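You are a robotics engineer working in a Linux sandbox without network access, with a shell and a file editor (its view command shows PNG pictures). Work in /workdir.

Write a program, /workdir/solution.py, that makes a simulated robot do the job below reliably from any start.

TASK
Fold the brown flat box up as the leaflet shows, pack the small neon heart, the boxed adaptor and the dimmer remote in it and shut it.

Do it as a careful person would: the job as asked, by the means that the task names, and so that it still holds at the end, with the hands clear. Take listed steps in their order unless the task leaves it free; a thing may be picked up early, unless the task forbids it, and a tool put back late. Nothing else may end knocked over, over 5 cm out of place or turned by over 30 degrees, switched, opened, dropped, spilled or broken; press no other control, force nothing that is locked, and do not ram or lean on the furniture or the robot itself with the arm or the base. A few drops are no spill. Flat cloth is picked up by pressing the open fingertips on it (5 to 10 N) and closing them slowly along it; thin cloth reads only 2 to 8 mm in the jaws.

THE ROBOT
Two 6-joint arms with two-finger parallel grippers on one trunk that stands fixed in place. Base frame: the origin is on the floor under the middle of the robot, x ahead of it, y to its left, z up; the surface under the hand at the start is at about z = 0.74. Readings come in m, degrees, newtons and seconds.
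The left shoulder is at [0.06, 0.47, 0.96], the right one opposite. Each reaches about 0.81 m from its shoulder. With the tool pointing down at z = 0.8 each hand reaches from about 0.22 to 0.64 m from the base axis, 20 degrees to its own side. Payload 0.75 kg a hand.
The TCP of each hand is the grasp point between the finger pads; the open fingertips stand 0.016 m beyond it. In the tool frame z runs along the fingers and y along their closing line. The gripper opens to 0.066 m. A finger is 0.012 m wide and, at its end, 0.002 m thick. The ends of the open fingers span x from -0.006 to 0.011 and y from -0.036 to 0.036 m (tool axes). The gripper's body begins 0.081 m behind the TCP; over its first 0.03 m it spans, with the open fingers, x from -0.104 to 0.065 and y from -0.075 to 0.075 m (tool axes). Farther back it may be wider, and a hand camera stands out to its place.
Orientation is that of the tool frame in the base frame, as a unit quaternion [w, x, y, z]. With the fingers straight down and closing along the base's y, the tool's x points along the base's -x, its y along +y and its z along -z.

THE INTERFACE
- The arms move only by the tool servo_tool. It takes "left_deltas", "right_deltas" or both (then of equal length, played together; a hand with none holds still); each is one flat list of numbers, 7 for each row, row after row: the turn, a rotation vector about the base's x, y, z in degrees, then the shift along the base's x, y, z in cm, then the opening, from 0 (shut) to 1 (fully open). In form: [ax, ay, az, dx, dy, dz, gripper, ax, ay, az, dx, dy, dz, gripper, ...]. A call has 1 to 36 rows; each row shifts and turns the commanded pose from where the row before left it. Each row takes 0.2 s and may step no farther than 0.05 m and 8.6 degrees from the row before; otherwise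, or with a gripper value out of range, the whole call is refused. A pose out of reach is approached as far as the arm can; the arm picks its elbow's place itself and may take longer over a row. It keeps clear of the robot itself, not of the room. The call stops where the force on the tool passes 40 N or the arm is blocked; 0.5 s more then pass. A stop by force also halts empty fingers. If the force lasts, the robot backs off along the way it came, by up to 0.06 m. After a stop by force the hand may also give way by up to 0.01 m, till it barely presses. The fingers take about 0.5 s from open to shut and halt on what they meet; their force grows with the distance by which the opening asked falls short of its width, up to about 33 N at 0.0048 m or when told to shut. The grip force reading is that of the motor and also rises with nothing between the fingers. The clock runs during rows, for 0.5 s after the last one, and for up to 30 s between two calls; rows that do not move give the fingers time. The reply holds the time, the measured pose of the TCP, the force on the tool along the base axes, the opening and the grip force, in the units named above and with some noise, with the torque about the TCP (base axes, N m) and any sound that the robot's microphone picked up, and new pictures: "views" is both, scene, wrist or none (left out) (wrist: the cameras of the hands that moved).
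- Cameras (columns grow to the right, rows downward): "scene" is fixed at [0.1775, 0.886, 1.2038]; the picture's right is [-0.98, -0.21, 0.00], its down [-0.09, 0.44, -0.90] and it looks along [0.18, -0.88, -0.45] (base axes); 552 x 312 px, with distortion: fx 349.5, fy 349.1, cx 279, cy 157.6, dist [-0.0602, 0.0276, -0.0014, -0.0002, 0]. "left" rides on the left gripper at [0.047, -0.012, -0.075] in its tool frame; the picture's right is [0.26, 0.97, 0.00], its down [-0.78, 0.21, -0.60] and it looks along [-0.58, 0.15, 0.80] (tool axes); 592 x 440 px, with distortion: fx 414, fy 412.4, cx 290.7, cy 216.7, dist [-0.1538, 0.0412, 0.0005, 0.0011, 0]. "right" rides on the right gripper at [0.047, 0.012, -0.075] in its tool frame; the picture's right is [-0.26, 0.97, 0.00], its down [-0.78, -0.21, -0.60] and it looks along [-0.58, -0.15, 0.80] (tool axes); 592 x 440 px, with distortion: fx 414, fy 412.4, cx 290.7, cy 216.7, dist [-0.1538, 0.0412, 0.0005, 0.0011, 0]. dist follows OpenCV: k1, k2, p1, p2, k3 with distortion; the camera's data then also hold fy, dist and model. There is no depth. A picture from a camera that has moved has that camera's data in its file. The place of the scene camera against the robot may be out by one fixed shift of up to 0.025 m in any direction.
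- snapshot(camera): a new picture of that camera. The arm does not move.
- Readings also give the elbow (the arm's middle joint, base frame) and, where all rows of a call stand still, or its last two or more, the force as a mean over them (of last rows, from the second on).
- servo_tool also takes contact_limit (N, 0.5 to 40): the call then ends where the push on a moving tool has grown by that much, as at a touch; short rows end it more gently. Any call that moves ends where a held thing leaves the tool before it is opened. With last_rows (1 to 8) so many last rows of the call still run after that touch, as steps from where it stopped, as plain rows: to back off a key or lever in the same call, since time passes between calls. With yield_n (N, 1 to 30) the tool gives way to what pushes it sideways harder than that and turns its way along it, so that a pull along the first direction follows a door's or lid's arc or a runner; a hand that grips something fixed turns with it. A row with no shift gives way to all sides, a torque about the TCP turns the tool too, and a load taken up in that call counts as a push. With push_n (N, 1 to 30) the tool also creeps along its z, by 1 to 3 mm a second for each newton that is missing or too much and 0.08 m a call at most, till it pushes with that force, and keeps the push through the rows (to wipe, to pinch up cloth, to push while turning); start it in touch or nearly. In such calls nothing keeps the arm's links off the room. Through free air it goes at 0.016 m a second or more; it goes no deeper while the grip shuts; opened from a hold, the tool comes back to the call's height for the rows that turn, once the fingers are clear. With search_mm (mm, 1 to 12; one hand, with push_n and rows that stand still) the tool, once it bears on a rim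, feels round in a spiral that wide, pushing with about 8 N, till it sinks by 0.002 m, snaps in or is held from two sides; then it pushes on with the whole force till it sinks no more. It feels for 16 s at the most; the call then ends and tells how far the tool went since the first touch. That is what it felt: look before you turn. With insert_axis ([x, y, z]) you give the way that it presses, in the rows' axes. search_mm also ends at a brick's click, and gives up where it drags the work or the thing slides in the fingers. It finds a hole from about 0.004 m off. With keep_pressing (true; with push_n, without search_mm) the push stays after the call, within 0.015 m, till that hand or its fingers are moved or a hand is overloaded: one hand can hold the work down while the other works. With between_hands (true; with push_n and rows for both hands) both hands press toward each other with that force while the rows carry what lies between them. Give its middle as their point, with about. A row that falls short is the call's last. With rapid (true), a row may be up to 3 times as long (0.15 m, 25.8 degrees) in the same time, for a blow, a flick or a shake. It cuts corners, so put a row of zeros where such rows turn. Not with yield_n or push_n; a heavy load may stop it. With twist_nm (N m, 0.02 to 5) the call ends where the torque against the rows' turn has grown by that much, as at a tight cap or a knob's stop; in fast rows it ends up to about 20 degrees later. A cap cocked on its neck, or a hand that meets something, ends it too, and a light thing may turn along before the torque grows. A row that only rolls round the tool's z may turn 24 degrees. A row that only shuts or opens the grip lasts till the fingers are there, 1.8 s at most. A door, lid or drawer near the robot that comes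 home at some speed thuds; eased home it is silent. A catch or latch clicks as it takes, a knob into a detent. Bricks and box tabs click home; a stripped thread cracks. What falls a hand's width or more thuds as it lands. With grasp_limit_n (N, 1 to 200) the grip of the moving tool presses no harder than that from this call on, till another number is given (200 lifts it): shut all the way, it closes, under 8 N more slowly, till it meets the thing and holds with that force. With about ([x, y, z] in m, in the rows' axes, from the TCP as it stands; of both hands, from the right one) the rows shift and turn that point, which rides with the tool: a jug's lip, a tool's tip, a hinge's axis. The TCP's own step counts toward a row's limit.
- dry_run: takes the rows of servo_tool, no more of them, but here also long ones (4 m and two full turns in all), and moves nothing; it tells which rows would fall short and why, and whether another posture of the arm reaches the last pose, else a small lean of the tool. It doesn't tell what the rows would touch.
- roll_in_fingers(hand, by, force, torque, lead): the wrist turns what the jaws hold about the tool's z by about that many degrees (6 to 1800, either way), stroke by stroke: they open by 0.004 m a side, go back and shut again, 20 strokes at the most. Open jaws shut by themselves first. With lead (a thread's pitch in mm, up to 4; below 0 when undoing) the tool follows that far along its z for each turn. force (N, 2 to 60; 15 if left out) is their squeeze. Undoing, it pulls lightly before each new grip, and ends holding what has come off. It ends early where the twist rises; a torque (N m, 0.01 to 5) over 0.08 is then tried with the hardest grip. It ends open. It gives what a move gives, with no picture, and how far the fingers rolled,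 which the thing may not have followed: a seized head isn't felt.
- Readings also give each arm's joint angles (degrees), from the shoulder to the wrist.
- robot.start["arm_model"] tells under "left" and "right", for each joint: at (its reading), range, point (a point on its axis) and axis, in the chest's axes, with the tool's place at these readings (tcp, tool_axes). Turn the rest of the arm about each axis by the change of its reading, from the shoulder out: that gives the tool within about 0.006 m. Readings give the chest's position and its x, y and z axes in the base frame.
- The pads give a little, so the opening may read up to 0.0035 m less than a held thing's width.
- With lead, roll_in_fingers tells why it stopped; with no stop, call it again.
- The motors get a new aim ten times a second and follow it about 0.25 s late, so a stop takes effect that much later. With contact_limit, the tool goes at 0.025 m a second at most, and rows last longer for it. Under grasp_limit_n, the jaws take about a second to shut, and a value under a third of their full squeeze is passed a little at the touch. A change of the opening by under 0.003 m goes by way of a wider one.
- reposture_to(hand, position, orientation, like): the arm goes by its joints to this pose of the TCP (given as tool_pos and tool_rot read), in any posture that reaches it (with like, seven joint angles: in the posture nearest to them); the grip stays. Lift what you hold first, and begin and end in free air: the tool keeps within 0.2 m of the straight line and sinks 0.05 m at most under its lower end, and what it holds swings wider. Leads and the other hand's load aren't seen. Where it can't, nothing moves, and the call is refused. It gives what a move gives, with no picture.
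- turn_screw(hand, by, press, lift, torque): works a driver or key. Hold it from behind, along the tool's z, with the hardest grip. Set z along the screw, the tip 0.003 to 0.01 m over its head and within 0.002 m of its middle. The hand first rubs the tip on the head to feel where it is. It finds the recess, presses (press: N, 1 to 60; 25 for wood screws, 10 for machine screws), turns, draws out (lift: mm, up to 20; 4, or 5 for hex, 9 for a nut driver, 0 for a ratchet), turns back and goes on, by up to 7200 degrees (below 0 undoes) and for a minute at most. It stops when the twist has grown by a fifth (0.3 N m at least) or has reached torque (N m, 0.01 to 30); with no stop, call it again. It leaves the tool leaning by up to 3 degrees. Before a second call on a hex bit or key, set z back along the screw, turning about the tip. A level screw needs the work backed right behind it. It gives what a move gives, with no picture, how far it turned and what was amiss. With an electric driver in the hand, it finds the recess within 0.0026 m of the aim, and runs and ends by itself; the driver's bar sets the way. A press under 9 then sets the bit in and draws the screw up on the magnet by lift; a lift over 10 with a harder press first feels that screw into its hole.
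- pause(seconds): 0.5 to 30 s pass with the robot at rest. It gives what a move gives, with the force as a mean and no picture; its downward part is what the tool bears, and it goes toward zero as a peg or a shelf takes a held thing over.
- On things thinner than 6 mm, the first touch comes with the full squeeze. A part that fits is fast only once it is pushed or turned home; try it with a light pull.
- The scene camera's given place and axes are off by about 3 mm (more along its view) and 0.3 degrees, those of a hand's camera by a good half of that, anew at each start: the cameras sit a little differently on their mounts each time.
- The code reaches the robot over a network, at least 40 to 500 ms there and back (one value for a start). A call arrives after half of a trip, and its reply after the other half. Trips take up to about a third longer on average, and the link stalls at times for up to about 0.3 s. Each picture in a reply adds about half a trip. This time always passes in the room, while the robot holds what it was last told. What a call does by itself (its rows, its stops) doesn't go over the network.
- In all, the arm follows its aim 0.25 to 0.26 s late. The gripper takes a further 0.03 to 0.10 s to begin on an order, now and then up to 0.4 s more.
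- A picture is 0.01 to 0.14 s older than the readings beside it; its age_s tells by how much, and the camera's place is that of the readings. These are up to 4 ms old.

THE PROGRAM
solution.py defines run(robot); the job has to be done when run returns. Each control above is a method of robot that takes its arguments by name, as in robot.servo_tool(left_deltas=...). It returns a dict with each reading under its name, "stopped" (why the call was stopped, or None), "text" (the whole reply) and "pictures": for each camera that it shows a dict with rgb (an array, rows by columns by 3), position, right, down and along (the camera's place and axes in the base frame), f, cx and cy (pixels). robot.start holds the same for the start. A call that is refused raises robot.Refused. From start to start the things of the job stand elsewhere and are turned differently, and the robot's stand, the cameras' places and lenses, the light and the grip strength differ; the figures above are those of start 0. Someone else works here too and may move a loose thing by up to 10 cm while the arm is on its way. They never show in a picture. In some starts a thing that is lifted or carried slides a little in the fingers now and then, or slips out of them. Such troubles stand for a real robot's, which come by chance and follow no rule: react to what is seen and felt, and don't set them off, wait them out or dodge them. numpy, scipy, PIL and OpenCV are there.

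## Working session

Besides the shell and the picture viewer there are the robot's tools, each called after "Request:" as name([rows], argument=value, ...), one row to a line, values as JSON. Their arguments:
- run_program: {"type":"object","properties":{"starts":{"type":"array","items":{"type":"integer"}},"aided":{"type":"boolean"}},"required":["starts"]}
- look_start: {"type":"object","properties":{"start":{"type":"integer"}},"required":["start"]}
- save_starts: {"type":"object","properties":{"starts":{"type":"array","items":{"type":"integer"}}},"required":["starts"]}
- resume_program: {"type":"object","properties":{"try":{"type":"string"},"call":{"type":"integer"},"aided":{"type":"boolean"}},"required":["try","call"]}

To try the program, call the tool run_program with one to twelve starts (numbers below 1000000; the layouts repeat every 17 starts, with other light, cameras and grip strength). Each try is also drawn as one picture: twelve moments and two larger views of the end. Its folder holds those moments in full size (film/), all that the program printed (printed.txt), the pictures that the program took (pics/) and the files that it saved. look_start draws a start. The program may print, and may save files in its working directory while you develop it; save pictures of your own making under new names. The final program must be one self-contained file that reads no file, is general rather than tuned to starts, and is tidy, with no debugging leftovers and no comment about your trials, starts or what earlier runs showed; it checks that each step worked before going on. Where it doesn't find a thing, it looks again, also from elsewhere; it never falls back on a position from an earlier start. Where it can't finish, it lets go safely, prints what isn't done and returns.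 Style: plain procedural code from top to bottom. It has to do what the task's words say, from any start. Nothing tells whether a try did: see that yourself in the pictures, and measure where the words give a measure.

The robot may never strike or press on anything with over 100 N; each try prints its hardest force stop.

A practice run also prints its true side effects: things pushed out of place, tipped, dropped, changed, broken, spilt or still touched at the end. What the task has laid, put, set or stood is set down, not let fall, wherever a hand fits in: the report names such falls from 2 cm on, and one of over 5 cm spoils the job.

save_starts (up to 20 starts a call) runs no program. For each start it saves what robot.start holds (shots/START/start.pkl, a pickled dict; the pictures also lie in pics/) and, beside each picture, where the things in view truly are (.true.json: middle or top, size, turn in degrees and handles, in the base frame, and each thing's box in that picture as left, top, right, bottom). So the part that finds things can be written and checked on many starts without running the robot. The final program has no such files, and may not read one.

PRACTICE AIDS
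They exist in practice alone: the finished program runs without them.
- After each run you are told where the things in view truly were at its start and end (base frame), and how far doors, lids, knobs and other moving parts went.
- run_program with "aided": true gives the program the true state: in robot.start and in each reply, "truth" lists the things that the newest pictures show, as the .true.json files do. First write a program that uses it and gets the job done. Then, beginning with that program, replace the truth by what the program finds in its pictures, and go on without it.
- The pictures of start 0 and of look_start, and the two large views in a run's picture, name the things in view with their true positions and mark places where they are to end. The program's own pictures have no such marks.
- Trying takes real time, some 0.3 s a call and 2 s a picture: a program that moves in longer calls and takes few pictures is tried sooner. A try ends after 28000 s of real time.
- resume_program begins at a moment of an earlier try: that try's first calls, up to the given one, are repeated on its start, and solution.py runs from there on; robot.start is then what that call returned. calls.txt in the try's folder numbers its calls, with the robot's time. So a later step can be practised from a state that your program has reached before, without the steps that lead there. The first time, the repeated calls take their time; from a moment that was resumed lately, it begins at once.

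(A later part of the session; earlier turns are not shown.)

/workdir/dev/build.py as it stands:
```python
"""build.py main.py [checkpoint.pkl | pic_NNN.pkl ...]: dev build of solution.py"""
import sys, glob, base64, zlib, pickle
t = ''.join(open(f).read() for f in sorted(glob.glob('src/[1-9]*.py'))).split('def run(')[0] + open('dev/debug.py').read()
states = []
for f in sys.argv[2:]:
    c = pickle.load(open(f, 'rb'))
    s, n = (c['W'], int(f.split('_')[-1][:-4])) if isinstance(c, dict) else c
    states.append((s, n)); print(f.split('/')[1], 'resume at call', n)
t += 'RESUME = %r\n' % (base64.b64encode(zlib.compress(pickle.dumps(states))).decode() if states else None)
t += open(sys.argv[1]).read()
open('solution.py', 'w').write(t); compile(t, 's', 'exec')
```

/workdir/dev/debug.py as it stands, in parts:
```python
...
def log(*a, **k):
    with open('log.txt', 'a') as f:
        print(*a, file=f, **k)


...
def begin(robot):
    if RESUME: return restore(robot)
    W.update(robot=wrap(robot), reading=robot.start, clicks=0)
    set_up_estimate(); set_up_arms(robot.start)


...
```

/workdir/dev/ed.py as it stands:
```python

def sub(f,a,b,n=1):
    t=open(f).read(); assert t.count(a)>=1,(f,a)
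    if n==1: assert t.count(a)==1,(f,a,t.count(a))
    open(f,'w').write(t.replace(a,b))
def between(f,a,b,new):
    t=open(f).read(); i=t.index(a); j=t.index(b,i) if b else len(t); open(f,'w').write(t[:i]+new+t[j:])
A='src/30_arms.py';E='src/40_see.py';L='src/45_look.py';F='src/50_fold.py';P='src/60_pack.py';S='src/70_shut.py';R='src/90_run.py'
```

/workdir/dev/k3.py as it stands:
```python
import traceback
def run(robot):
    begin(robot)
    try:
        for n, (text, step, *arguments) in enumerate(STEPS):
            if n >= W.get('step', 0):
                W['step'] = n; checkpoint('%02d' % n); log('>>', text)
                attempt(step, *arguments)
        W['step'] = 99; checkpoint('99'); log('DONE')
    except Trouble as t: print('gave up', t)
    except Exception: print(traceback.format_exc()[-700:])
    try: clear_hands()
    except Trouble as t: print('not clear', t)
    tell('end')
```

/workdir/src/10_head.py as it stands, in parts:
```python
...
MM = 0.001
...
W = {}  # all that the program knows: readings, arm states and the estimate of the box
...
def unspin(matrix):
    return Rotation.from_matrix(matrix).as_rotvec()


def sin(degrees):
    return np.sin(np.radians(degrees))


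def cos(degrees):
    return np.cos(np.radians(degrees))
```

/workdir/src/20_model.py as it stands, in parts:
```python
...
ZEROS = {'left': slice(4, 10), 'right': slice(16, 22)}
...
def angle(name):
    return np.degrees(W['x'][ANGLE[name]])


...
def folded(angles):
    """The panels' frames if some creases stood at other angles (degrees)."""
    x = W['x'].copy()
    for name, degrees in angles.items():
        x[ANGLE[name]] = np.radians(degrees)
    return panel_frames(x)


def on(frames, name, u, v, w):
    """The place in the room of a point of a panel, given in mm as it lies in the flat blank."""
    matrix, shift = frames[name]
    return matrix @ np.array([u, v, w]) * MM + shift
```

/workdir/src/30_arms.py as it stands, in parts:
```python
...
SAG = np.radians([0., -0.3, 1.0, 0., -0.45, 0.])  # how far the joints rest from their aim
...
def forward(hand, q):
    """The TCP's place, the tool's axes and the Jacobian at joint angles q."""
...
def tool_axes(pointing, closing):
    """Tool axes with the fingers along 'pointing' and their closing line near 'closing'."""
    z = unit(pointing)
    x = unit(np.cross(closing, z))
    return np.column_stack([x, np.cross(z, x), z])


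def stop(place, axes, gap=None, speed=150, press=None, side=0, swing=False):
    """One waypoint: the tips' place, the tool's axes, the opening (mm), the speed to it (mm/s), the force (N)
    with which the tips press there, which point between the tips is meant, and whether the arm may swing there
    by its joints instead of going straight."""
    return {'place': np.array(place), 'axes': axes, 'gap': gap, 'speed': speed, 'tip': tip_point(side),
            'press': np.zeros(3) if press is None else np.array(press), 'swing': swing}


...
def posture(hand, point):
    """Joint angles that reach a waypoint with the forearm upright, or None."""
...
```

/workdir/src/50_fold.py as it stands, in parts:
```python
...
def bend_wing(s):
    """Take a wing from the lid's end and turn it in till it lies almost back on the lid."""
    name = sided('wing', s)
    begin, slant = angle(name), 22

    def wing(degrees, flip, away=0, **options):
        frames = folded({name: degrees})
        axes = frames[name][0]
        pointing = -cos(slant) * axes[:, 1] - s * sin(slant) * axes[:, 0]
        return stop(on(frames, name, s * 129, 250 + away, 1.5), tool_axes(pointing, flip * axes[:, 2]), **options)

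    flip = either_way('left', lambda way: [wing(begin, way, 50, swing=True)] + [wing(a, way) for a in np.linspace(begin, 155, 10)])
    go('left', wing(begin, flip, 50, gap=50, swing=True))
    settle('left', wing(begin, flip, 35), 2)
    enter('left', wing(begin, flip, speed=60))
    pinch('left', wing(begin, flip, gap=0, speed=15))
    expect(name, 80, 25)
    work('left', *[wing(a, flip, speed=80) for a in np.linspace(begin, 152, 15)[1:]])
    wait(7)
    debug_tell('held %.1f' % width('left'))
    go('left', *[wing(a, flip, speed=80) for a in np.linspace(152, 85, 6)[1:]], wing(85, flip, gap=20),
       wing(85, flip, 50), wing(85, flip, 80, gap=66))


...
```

```bash
cd /workdir; dev/lg 070 . 90 170
```

```text
--- runs/070_start11
== 15 362 t722 >> folding the near wing
L364 t723 (0.350 0.080 0) e(2 3 0) back=40/41 lid=2 wing-=0 l202:0.96
#367 t729 l [-131.4  233.2  133. ] e[-2.4 25.4 20.1] F[-1. -2.  2.] w50.0 N0 left hand out of reach, : row 1 (row 1: the arm would meet the robot's body; short by 0.011 m
!!367  the left hand was stopped (out of reach)
#369 t732 l [-158.4  287.5  184.5] e[ 2.  -0.8  1.3] F[-0.  0. -2.] w63.9 N0 left hand out of reach, : row 5 (row 5: the arm would meet the robot's body; short by 0.003 m
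#370 t733 l [-158.9  287.4  184.7] e[ 11.6 -17.   26.6] F[ 1. -1. -2.] w63.9 N0 left hand out of reach, : row 1 (row 1: the arm would meet the robot's body; short by 0.01
L379 t751 (0.348 0.081 0) e(2 4 0) l92:1.00
L382 t758 (0.348 0.080 -0) e(2 3 -0) r163:0.99
L389 t772 (0.350 0.080 0) e(3 2 0) back=39/39 lid=1 wing-=0 l204:0.96
#391 t777 l [-127.9  242.2  134. ] e[1.1 4.2 2.5] F[1. 1. 2.] w50.0 N0 left hand out of reach, : row 1 (row 1: the arm would meet the robot's body; short by 0.008 m and 1
!!391  the left hand was stopped (out of reach)
#393 t780 l [-154.   291.6  177.5] e[ 3.7 -7.6 -4.2] F[ 0. -2. -2.] w63.9 N0 left hand out of reach, : row 5 (row 5: the arm would meet the robot's body; short by 0.011 m
#394 t781 l [-154.1  291.7  177.4] e[ 11.7 -23.5  19.6] F[ 0. -1. -2.] w63.9 N0 left hand out of reach, : row 1 (row 1: the arm would meet the robot's body; short by 0.01
L403 t798 (0.346 0.082 -0) e(2 5 -0) l92:1.00
L406 t805 (0.346 0.081 -0) e(2 4 -0) r156:0.98
L412 t819 (0.348 0.081 -0) e(3 2 -0) back=38/39 lid=1 wing-=0 l200:0.98
#414 t824 l [-126.7  247.8  134.5] e[2.3 7.4 5.9] F[0. 1. 1.] w50.3 N0 left hand out of reach, : row 1 (row 1: the arm would meet the robot's body; short by 0.013 m and 2
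!!414 gave up the left hand was stopped (out of reach)
#416 t827 l [-151.3  295.9  174.2] e[ 6.  -9.5 -6.6] F[ 1. -1. -1.] w64.3 N0 left hand out of reach, : row 5 (row 5: the arm would meet the robot's body; short by 0.015 m
#417 t828 l [-151.5  296.   174.3] e[ 13.  -25.3  16.6] F[ 1. -1. -2.] w64.3 N0 left hand out of reach, : row 1 (row 1: the arm would meet the robot's body; short by 0.01
T425 end (0.341, 0.078, 0.741, -1.0, 0) back=38 be-=87 front=90 top=89 wing+=87
```

```bash
cd /workdir && cat > dev/x3.py <<'E'
def probe(hand, places):
    tcp, axes = W[hand]['aim']; rows = []
    for p in places:
        q = posture(hand, p)
        if q is None: return '?' * len(places)
        t, B, _ = forward(hand, q - W['x'][ZEROS[hand]] - SAG)
        rows += [*np.degrees(unspin(B @ axes.T)), *((t - tcp) * 100), min(1, p['gap'] / 66)]; tcp, axes = t, B
    t = W['robot'].dry_run(**{hand + '_deltas': [float(v) for v in rows]})['text']
    m = re.search(r'short: row ([\d, ]+)', t); bad = [int(k) for k in re.findall(r'\d+', m[1])] if m else []
    return ''.join('x' if i + 1 in bad else '.' for i in range(len(places)))
def run(robot):
    begin(robot); W['reading'] = robot.start
    s, name, x0 = -1, 'wing-', W['x'].copy()
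    for flip in (-1, 1):
      for slant in (22, 12, 0):
        out = []
        for dx, dy in ((0, 0), (10, 0), (20, 0), (0, -20), (0, 20), (0, 60), (-10, 0)):
            W['x'] = x0.copy(); W['x'][:2] += dx * MM, dy * MM
            def wing(degrees, away=0, **options):
                frames = folded({name: degrees}); axes = frames[name][0]
                pointing = -cos(slant) * axes[:, 1] - s * sin(slant) * axes[:, 0]
                return stop(on(frames, name, s * 129, 250 + away, 1.5), tool_axes(pointing, flip * axes[:, 2]), **options)
            out.append(probe('left', [wing(0, 50, gap=50), wing(0, 25, gap=50), wing(0, gap=50)] + [wing(a, gap=0) for a in (15, 30, 60, 90, 120, 150)]))
        log(flip, slant, np.round(wing(0)['axes'][:, 0], 1), *out)
E
python3 dev/build.py dev/x3.py runs/069_start11/ck_15.pkl; sed -n 1,45p dev/x2.py | head -0; grep -E "^#3(5[0-9]|6[0-9]) " runs/064_start5/moves.txt | cut -c1-100 | sed -n 8,16p
```

```text
069_start11 resume at call 362
#361 t693 l [-139.1  221.9  148.9] e[ 3.  -1.6  5.5] F[2. 0. 1.] w49.5 N0 
#362 t694 l [-144.6  222.7  138.7] e[-2.4 -0.7 -4.7] F[ 1. -0.  0.] w49.5 N0 
#363 t695 l [-138.6  223.3  148.8] e[ 3.6 -0.1  5.4] F[-1.  1. -1.] w49.5 N0 
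#364 t696 l [-128.8  200.3  115.4] e[ 0.2 -0.8 -4.6] F[-2.  2.  1.] w49.5 N0 
#365 t698 l [-127.9  199.2  116.2] e[ 1.1 -1.9 -3.7] F[-5.  5.  6.] w2.0 N33 
#366 t704 l [-61.  192.8 123.9] e[-1.3  4.3 -8. ] F[-4.  7.  4.] w2.0 N33 
#369 t717 l [-101.7  203.6  216.9] e[-3.7 -0.4 -2.7] F[-0. -0. -2.] w65.9 N0 
```

Request:
resume_program(try="069_start11", call=362)

```text
start 11: the program ran to its end; ended at 731 s after 39 calls; force stops 0; side effects: order box is still touched; picture: runs/071_start11/film.png
truly, at the start (base frame, m): brown flat box middle [0.265, 0.179, 0.741], turned -3.0 degrees; small neon heart middle [0.427, -0.03, 0.749], turned -77.0 degrees; brown flat box inside top [0.266, 0.181, 0.743], turned -3.0 degrees; boxed adaptor middle [0.576, 0.003, 0.752], turned 60.0 degrees; dimmer remote middle [0.322, -0.125, 0.748], turned 158.0 degrees; brown flat box inner wall middle [0.256, 0.012, 0.741], turned to -0.0 degrees (shut 90.0, open 0.0); brown flat box right front ear middle [0.382, 0.065, 0.741], turned to -0.0 degrees (shut 90.0, open 0.0); brown flat box wall top middle [0.258, 0.041, 0.741], turned to -0.0 degrees (shut 90.0, open 0.0); brown flat box front wall middle [0.259, 0.071, 0.741], turned to -0.0 degrees (shut 90.0, open 0.0); brown flat box right side middle [0.388, 0.172, 0.741], turned to 0.0 degrees (shut 90.0, open 0.0); brown flat box right back ear middle [0.394, 0.28, 0.741], turned to 0.0 degrees (shut 90.0, open 0.0); brown flat box back wall middle [0.272, 0.287, 0.741], turned to -0.0 degrees (shut 90.0, open 0.0); slotted deck middle [0.425, -0.3, 0.773], turned -90.0 degrees; brown flat box right lid wing middle [0.39, 0.387, 0.741], turned to 0.0 degrees (shut 90.0, open 0.0); pink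 light bar middle [0.29, -0.305, 0.749], turned -90.0 degrees; deck rest middle [0.425, -0.3, 0.75], turned -90.0 degrees
truly, at the end (base frame, m): brown flat box middle [0.348, 0.077, 0.741], turned 0.0 degrees; small neon heart middle [0.423, -0.051, 0.749], turned -86.0 degrees; brown flat box inside top [0.348, 0.079, 0.743], turned 0.0 degrees; boxed adaptor middle [0.576, 0.003, 0.752], turned 60.0 degrees; dimmer remote middle [0.322, -0.125, 0.748], turned 158.0 degrees; brown flat box inner wall middle [0.348, 0.002, 0.769], turned to 90.4 degrees (shut 90.0, open 0.0); brown flat box front wall middle [0.348, -0.005, 0.768], turned to 89.5 degrees (shut 90.0, open 0.0); brown flat box left side middle [0.252, 0.077, 0.768], turned to 89.5 degrees (shut 90.0, open 0.0); brown flat box wall top middle [0.348, -0.001, 0.795], turned to 88.8 degrees (shut 90.0, open 0.0); brown flat box left back ear middle [0.281, 0.157, 0.768], turned to 87.1 degrees (shut 90.0, open 0.0); brown flat box back wall middle [0.348, 0.179, 0.759], turned to 40.7 degrees (shut 90.0, open 0.0); brown flat box right side middle [0.445, 0.077, 0.768], turned to 89.1 degrees (shut 90.0, open 0.0); brown flat box right front ear middle [0.416, -0.001, 0.768], turned to 89.6 degrees (shut 90.0, open 0.0); brown flat box right back ear middle [0.416, 0.158, 0.768], turned to 85.4 degrees (shut 90.0, open 0.0); brown flat box lid flap middle [0.348, 0.329, 0.893], turned to 0.2 degrees (shut 90.0, open 0.0); brown flat box lid middle [0.348, 0.256, 0.827], turned to 1.1 degrees (shut 90.0, open 0.0)
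truly, parts that move: brown flat box inner wall turns from 90 (shut) to 0 (open) degrees: -0 at the start, -0 to 90.4 on the way, 90.4 at the end; brown flat box right front ear turns from 90 (shut) to 0 (open) degrees: -0 at the start, -0 to 89.6 on the way, 89.6 at the end; brown flat box wall top turns from 90 (shut) to 0 (open) degrees: -0 at the start, -0 to 88.8 on the way, 88.8 at the end; brown flat box front wall turns from 90 (shut) to 0 (open) degrees: -0 at the start, -0 to 89.5 on the way, 89.5 at the end; brown flat box right side turns from 90 (shut) to 0 (open) degrees: 0 at the start, 0 to 89.1 on the way, 89.1 at the end; brown flat box right back ear turns from 90 (shut) to 0 (open) degrees: 0 at the start, 0 to 85.4 on the way, 85.4 at the end; brown flat box back wall turns from 90 (shut) to 0 (open) degrees: -0 at the start, -0 to 40.7 on the way, 40.7 at the end; brown flat box right lid wing turns from 90 (shut) to 0 (open) degrees: 0 at the start, 0 to 0 on the way, 0 at the end
```

```bash
cd /workdir && dev/lg 071 . 20 170
```

```text
--- runs/071_start11
-1 22 [-0.9 -0.3 -0.3] ......... ......... ......... ......... ...xxxxxx ...xxxxxx .xxxxxxxx
-1 12 [-1.  -0.2 -0.1] ......... ......... ......... ......... ......... ......... .........
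-1 0 [-1. -0. -0.] ......... ......... ......... ......... ......... ......... .........
1 22 [0.9 0.3 0.3] xxxxx.... ????????? ????????? xxxxx.... xxxxx.... ????????? xxxxx....
1 12 [1.  0.2 0.1] xxxxx.... xxxxx.... xxxxxx... xxxxx.... xxxxx.... xxxxxx... xxxxx....
1 0 [1. 0. 0.] xxxxxx... xxxxxx... xxxxxx... xxxxxx... xxxxxx... xxxxxx... xxxxxx...
```

```bash
cd /workdir && python3 - <<'E'
import sys; sys.path.insert(0,'dev')
from ed import *
sub(F,"begin, slant = angle(name), 22","begin, slant = angle(name), 22 if s > 0 else 12")
E
python3 dev/build.py dev/k3.py runs/069_start11/ck_15.pkl
```

```text
069_start11 resume at call 362
```

Request:
resume_program(try="069_start11", call=362, aided=true)

```text
start 11: the program ran to its end; ended at 1014 s after 145 calls; force stops 0; side effects: none; picture: runs/072_start11/film.png
truly, at the start (base frame, m): brown flat box middle [0.265, 0.179, 0.741], turned -3.0 degrees; small neon heart middle [0.427, -0.03, 0.749], turned -77.0 degrees; brown flat box inside top [0.266, 0.181, 0.743], turned -3.0 degrees; boxed adaptor middle [0.576, 0.003, 0.752], turned 60.0 degrees; dimmer remote middle [0.322, -0.125, 0.748], turned 158.0 degrees; brown flat box inner wall middle [0.256, 0.012, 0.741], turned to -0.0 degrees (shut 90.0, open 0.0); brown flat box right front ear middle [0.382, 0.065, 0.741], turned to -0.0 degrees (shut 90.0, open 0.0); brown flat box wall top middle [0.258, 0.041, 0.741], turned to -0.0 degrees (shut 90.0, open 0.0); brown flat box front wall middle [0.259, 0.071, 0.741], turned to -0.0 degrees (shut 90.0, open 0.0); brown flat box right side middle [0.388, 0.172, 0.741], turned to 0.0 degrees (shut 90.0, open 0.0); brown flat box right back ear middle [0.394, 0.28,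 0.741], turned to 0.0 degrees (shut 90.0, open 0.0); brown flat box back wall middle [0.272, 0.287, 0.741], turned to -0.0 degrees (shut 90.0, open 0.0); slotted deck middle [0.425, -0.3, 0.773], turned -90.0 degrees; brown flat box right lid wing middle [0.39, 0.387, 0.741], turned to 0.0 degrees (shut 90.0, open 0.0); pink light bar middle [0.29, -0.305, 0.749], turned -90.0 degrees; deck rest middle [0.425, -0.3, 0.75], turned -90.0 degrees
truly, at the end (base frame, m): brown flat box middle [0.347, 0.066, 0.741], turned 0.0 degrees; small neon heart middle [0.318, 0.105, 0.752], turned -90.0 degrees; boxed adaptor middle [0.388, 0.065, 0.755], turned 89.0 degrees; slotted deck middle [0.425, -0.3, 0.773], turned -90.0 degrees; pink light bar middle [0.29, -0.305, 0.749], turned -90.0 degrees; deck rest middle [0.425, -0.3, 0.75], turned -90.0 degrees; green light bar middle [0.245, -0.305, 0.749], turned -90.0 degrees; brown flat box wall top middle [0.347, -0.012, 0.794], turned to 91.3 degrees (shut 90.0, open 0.0); brown flat box front wall middle [0.347, -0.016, 0.768], turned to 89.5 degrees (shut 90.0, open 0.0); brown flat box inner wall middle [0.347, -0.008, 0.768], turned to 88.0 degrees (shut 90.0, open 0.0); brown flat box lid flap middle [0.347, -0.004, 0.771], turned to 86.8 degrees (shut 90.0, open 0.0); brown flat box right front ear middle [0.414, -0.012, 0.768], turned to 89.6 degrees (shut 90.0, open 0.0); brown flat box back wall middle [0.347, 0.149, 0.768], turned to 87.6 degrees (shut 90.0, open 0.0); leaflet middle [0.642, 0.346, 0.873], turned -86.0 degrees; brown flat box left back ear middle [0.28, 0.145, 0.768], turned to 89.5 degrees (shut 90.0, open 0.0); brown flat box right back ear middle [0.414, 0.145, 0.768], turned to 89.5 degrees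 (shut 90.0, open 0.0)
truly, parts that move: brown flat box inner wall turns from 90 (shut) to 0 (open) degrees: -0 at the start, -0 to 91.1 on the way, 88 at the end; brown flat box right front ear turns from 90 (shut) to 0 (open) degrees: -0 at the start, -0 to 90.7 on the way, 89.6 at the end; brown flat box wall top turns from 90 (shut) to 0 (open) degrees: -0 at the start, -0 to 91.3 on the way, 91.3 at the end; brown flat box front wall turns from 90 (shut) to 0 (open) degrees: -0 at the start, -0 to 90.5 on the way, 89.5 at the end; brown flat box right side turns from 90 (shut) to 0 (open) degrees: 0 at the start, 0 to 89.4 on the way, 89.4 at the end; brown flat box right back ear turns from 90 (shut) to 0 (open) degrees: 0 at the start, 0 to 90.1 on the way, 89.5 at the end; brown flat box back wall turns from 90 (shut) to 0 (open) degrees: -0 at the start, -0 to 90.5 on the way, 87.6 at the end; brown flat box right lid wing turns from 90 (shut) to 0 (open) degrees: 0 at the start, 0 to 88 on the way, 88 at the end
```

```bash
cd /workdir; dev/lg 072 . 90 150
```

```text
--- runs/072_start11
== 15 362 t722 >> folding the near wing
L364 t723 (0.350 0.080 0) e(2 3 0) back=40/41 lid=2/1 wing-=0 l202:0.96
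    jaws 2.0
T371 held 2.7 (0.348, 0.077, 0.741, 0.0, 0) back=38 be-=87 flap=-15 front=90 fre+=90 inner=90 side+=89 side-=90 top=89 wing-=146
L374 t755 (0.349 0.080 0) e(1 2 0) back=39/40 lid=1 wing-=87/86 l185:0.96
== 16 374 t755 >> folding the flap
L376 t757 (0.350 0.080 0) e(2 2 0) back=39/40 lid=1/-0 flap=-4/-4 l189:0.96
    jaws 1.7
L384 t778 (0.351 0.080 0) e(3 3 0) back=41/42 lid=3/1 flap=49/51 l211:0.95
== 17 385 t780 >> packing the neon heart
L388 t788 (0.349 0.078 -0) e(2 4 -0) r132:1.00
S390  heart 0.77W (0.427 -0.048 273) e(4 3 -1)
S392  heart 0.76W (0.427 -0.045 274) e(4 6 0)
    jaws 57.1 jaws 57.1 down [2.8 2.4 6.2] 57.1
S403  heart 0.84W (0.322 0.119 270) e(4 9 1)
== 18 403 t814 >> packing the boxed adaptor
L405 t816 (0.349 0.079 -0) e(2 5 -0) r158:1.00
S409 daptor 0.81W (0.576 0.007 61) e(0 4 1)
S421 daptor 0.78W (0.579 0.007 60) e(3 4 0)
    slide [-38.6  10.4   0. ] 34 [ 7.3 -0.3 26.9]
L429 t852 (0.350 0.079 -0) e(3 5 -0) r163:1.00
S433 daptor 0.80W (0.540 0.008 60) e(-1 3 1)
S435 daptor 0.76W (0.544 0.008 60) e(3 3 1)
    jaws 45.2 jaws 45.2 down [ 1.4 -1.4  5.9] 45.2
S445 daptor 0.78W (0.392 0.081 90) e(3 7 1)
== 19 445 t881 >> packing the dimmer remote
L447 t883 (0.350 0.080 0) e(2 6 0) r159:0.99
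S449 remote 0.74W (0.327 -0.124 337) e(5 1 -1)
S451 remote 0.80W (0.326 -0.123 338) e(4 2 0)
    jaws 33.0 jaws 33.0 down [1.6 0.8 4.7] 33.0
S462 remote 0.87W (0.318 0.051 180) e(6 2 0)
== 20 462 t912 >> shutting the box
L465 t917 (0.350 0.078 0) e(1 3 0) back=37/38 lid=2/0 l219:0.97
L468 t922 (0.350 0.079 0) e(1 4 0) r150:0.99
T474 behind (0.35, 0.074, 0.741, 0.0, 0) back=90 be+=90 be-=90 flap=50 front=90 fre+=91 fre-=90 inner=91 lid=50 top=88 wing+=87
L477 t952 (0.352 0.075 0) e(3 5 0) lid=49/50 flap=48/50 r143:0.95
T481 bent (0.35, 0.07, 0.741, 0.0, 0) back=88 be+=90 be-=90 flap=123 front=90 fre+=90 inner=91 lid=59 top=88 wing+=87 wing-=87
T483 in (0.35, 0.07, 0.741, 0.0, 0) back=88 be+=90 be-=90 flap=126 front=90 fre+=90 fre-=90 inner=91 lid=84 top=88 wing+=88
#484 t964 r [  4.  -44.8  63.5] e[ 4. 12. -1.] F[-1. -2.  1.] w32.0 N1  stopped in row 1 (right hand): the held thing left the tool; 
T486 let (0.35, 0.07, 0.741, 0.0, 0) back=89 be+=90 be-=90 flap=101 front=90 fre+=90 fre-=90 inner=91 lid=85 top=88 wing+=88
L491 t976 (0.351 0.073 0) e(3 4 0) flap=70/87 r132:0.98
L500 t1003 (0.350 0.070 0) e(3 4 0) flap=70/87 r132:0.98
== 99 500 t1003 DONE
T507 end (0.347, 0.066, 0.741, 0.0, 0) back=88 be+=90 be-=90 flap=87 front=90 fre+=90 inner=88 lid=93 top=91
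```

View /workdir/runs/072_start11/film.png

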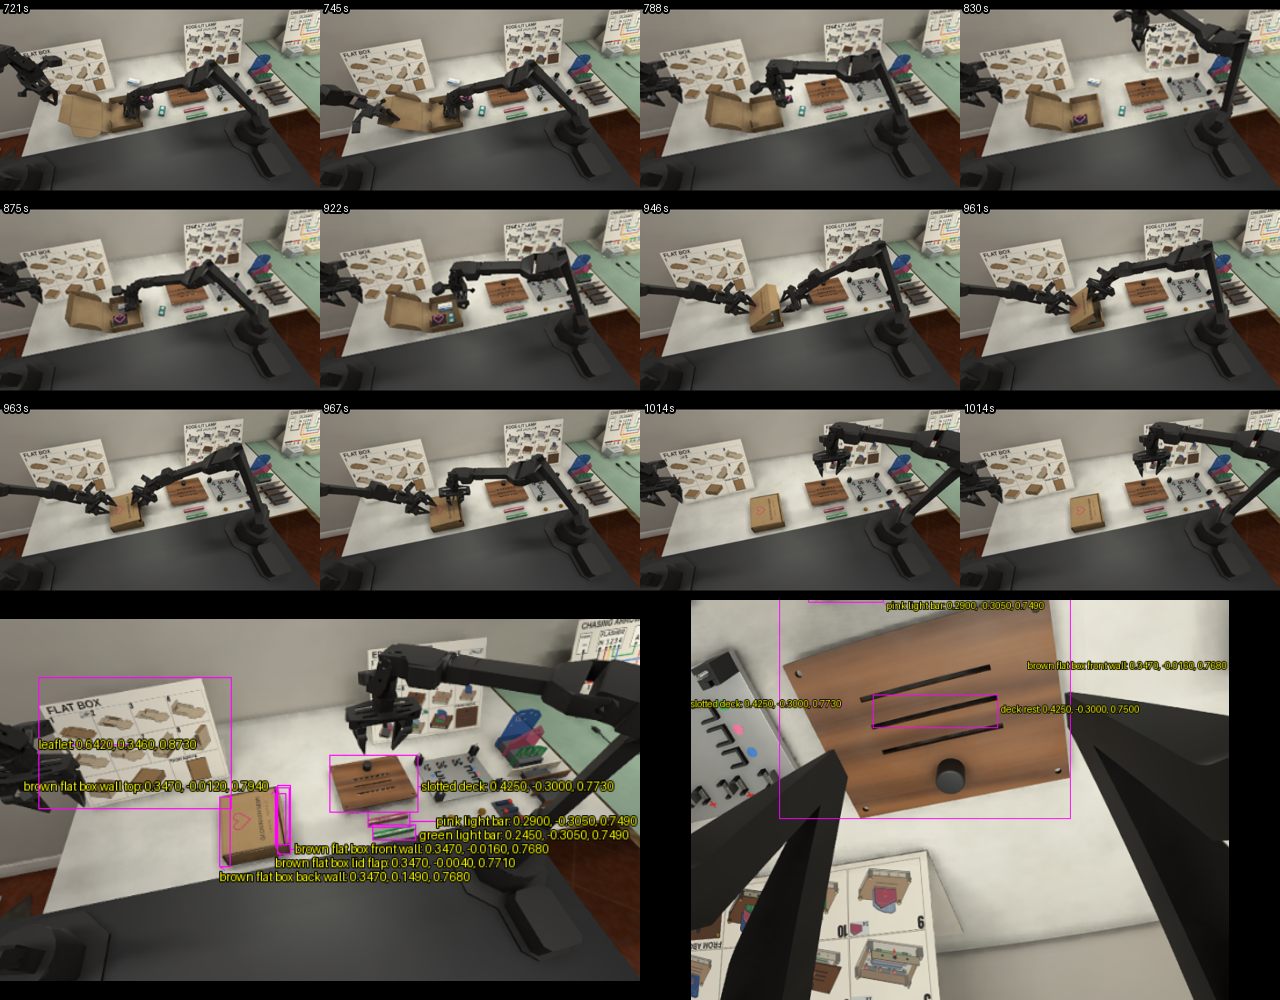

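```bash
cd /workdir
python3 dev/build.py dev/k3.py; cat > dev/sm <<'E'
#!/bin/bash
# sm run: only what is unusual, per start
for d in runs/$1*; do echo "--- $d"; awk '/^== /{step=$2; next} /^!!|^#|^T[0-9]+ end|HEARD/{ if ($0 ~ /click, click|held thing left/) next; print step, $0 }' $d/log.txt | sed 's/approached as far as the arm can//; s/(the readings are from after the stop)//; s/the commanded pose is now the measured one//; s/Once more, because//; s/hand out of reach, : //' | cut -c1-${3:-170} | head -${2:-14}; done
E
chmod +x dev/sm
```

```text
(no output)
```

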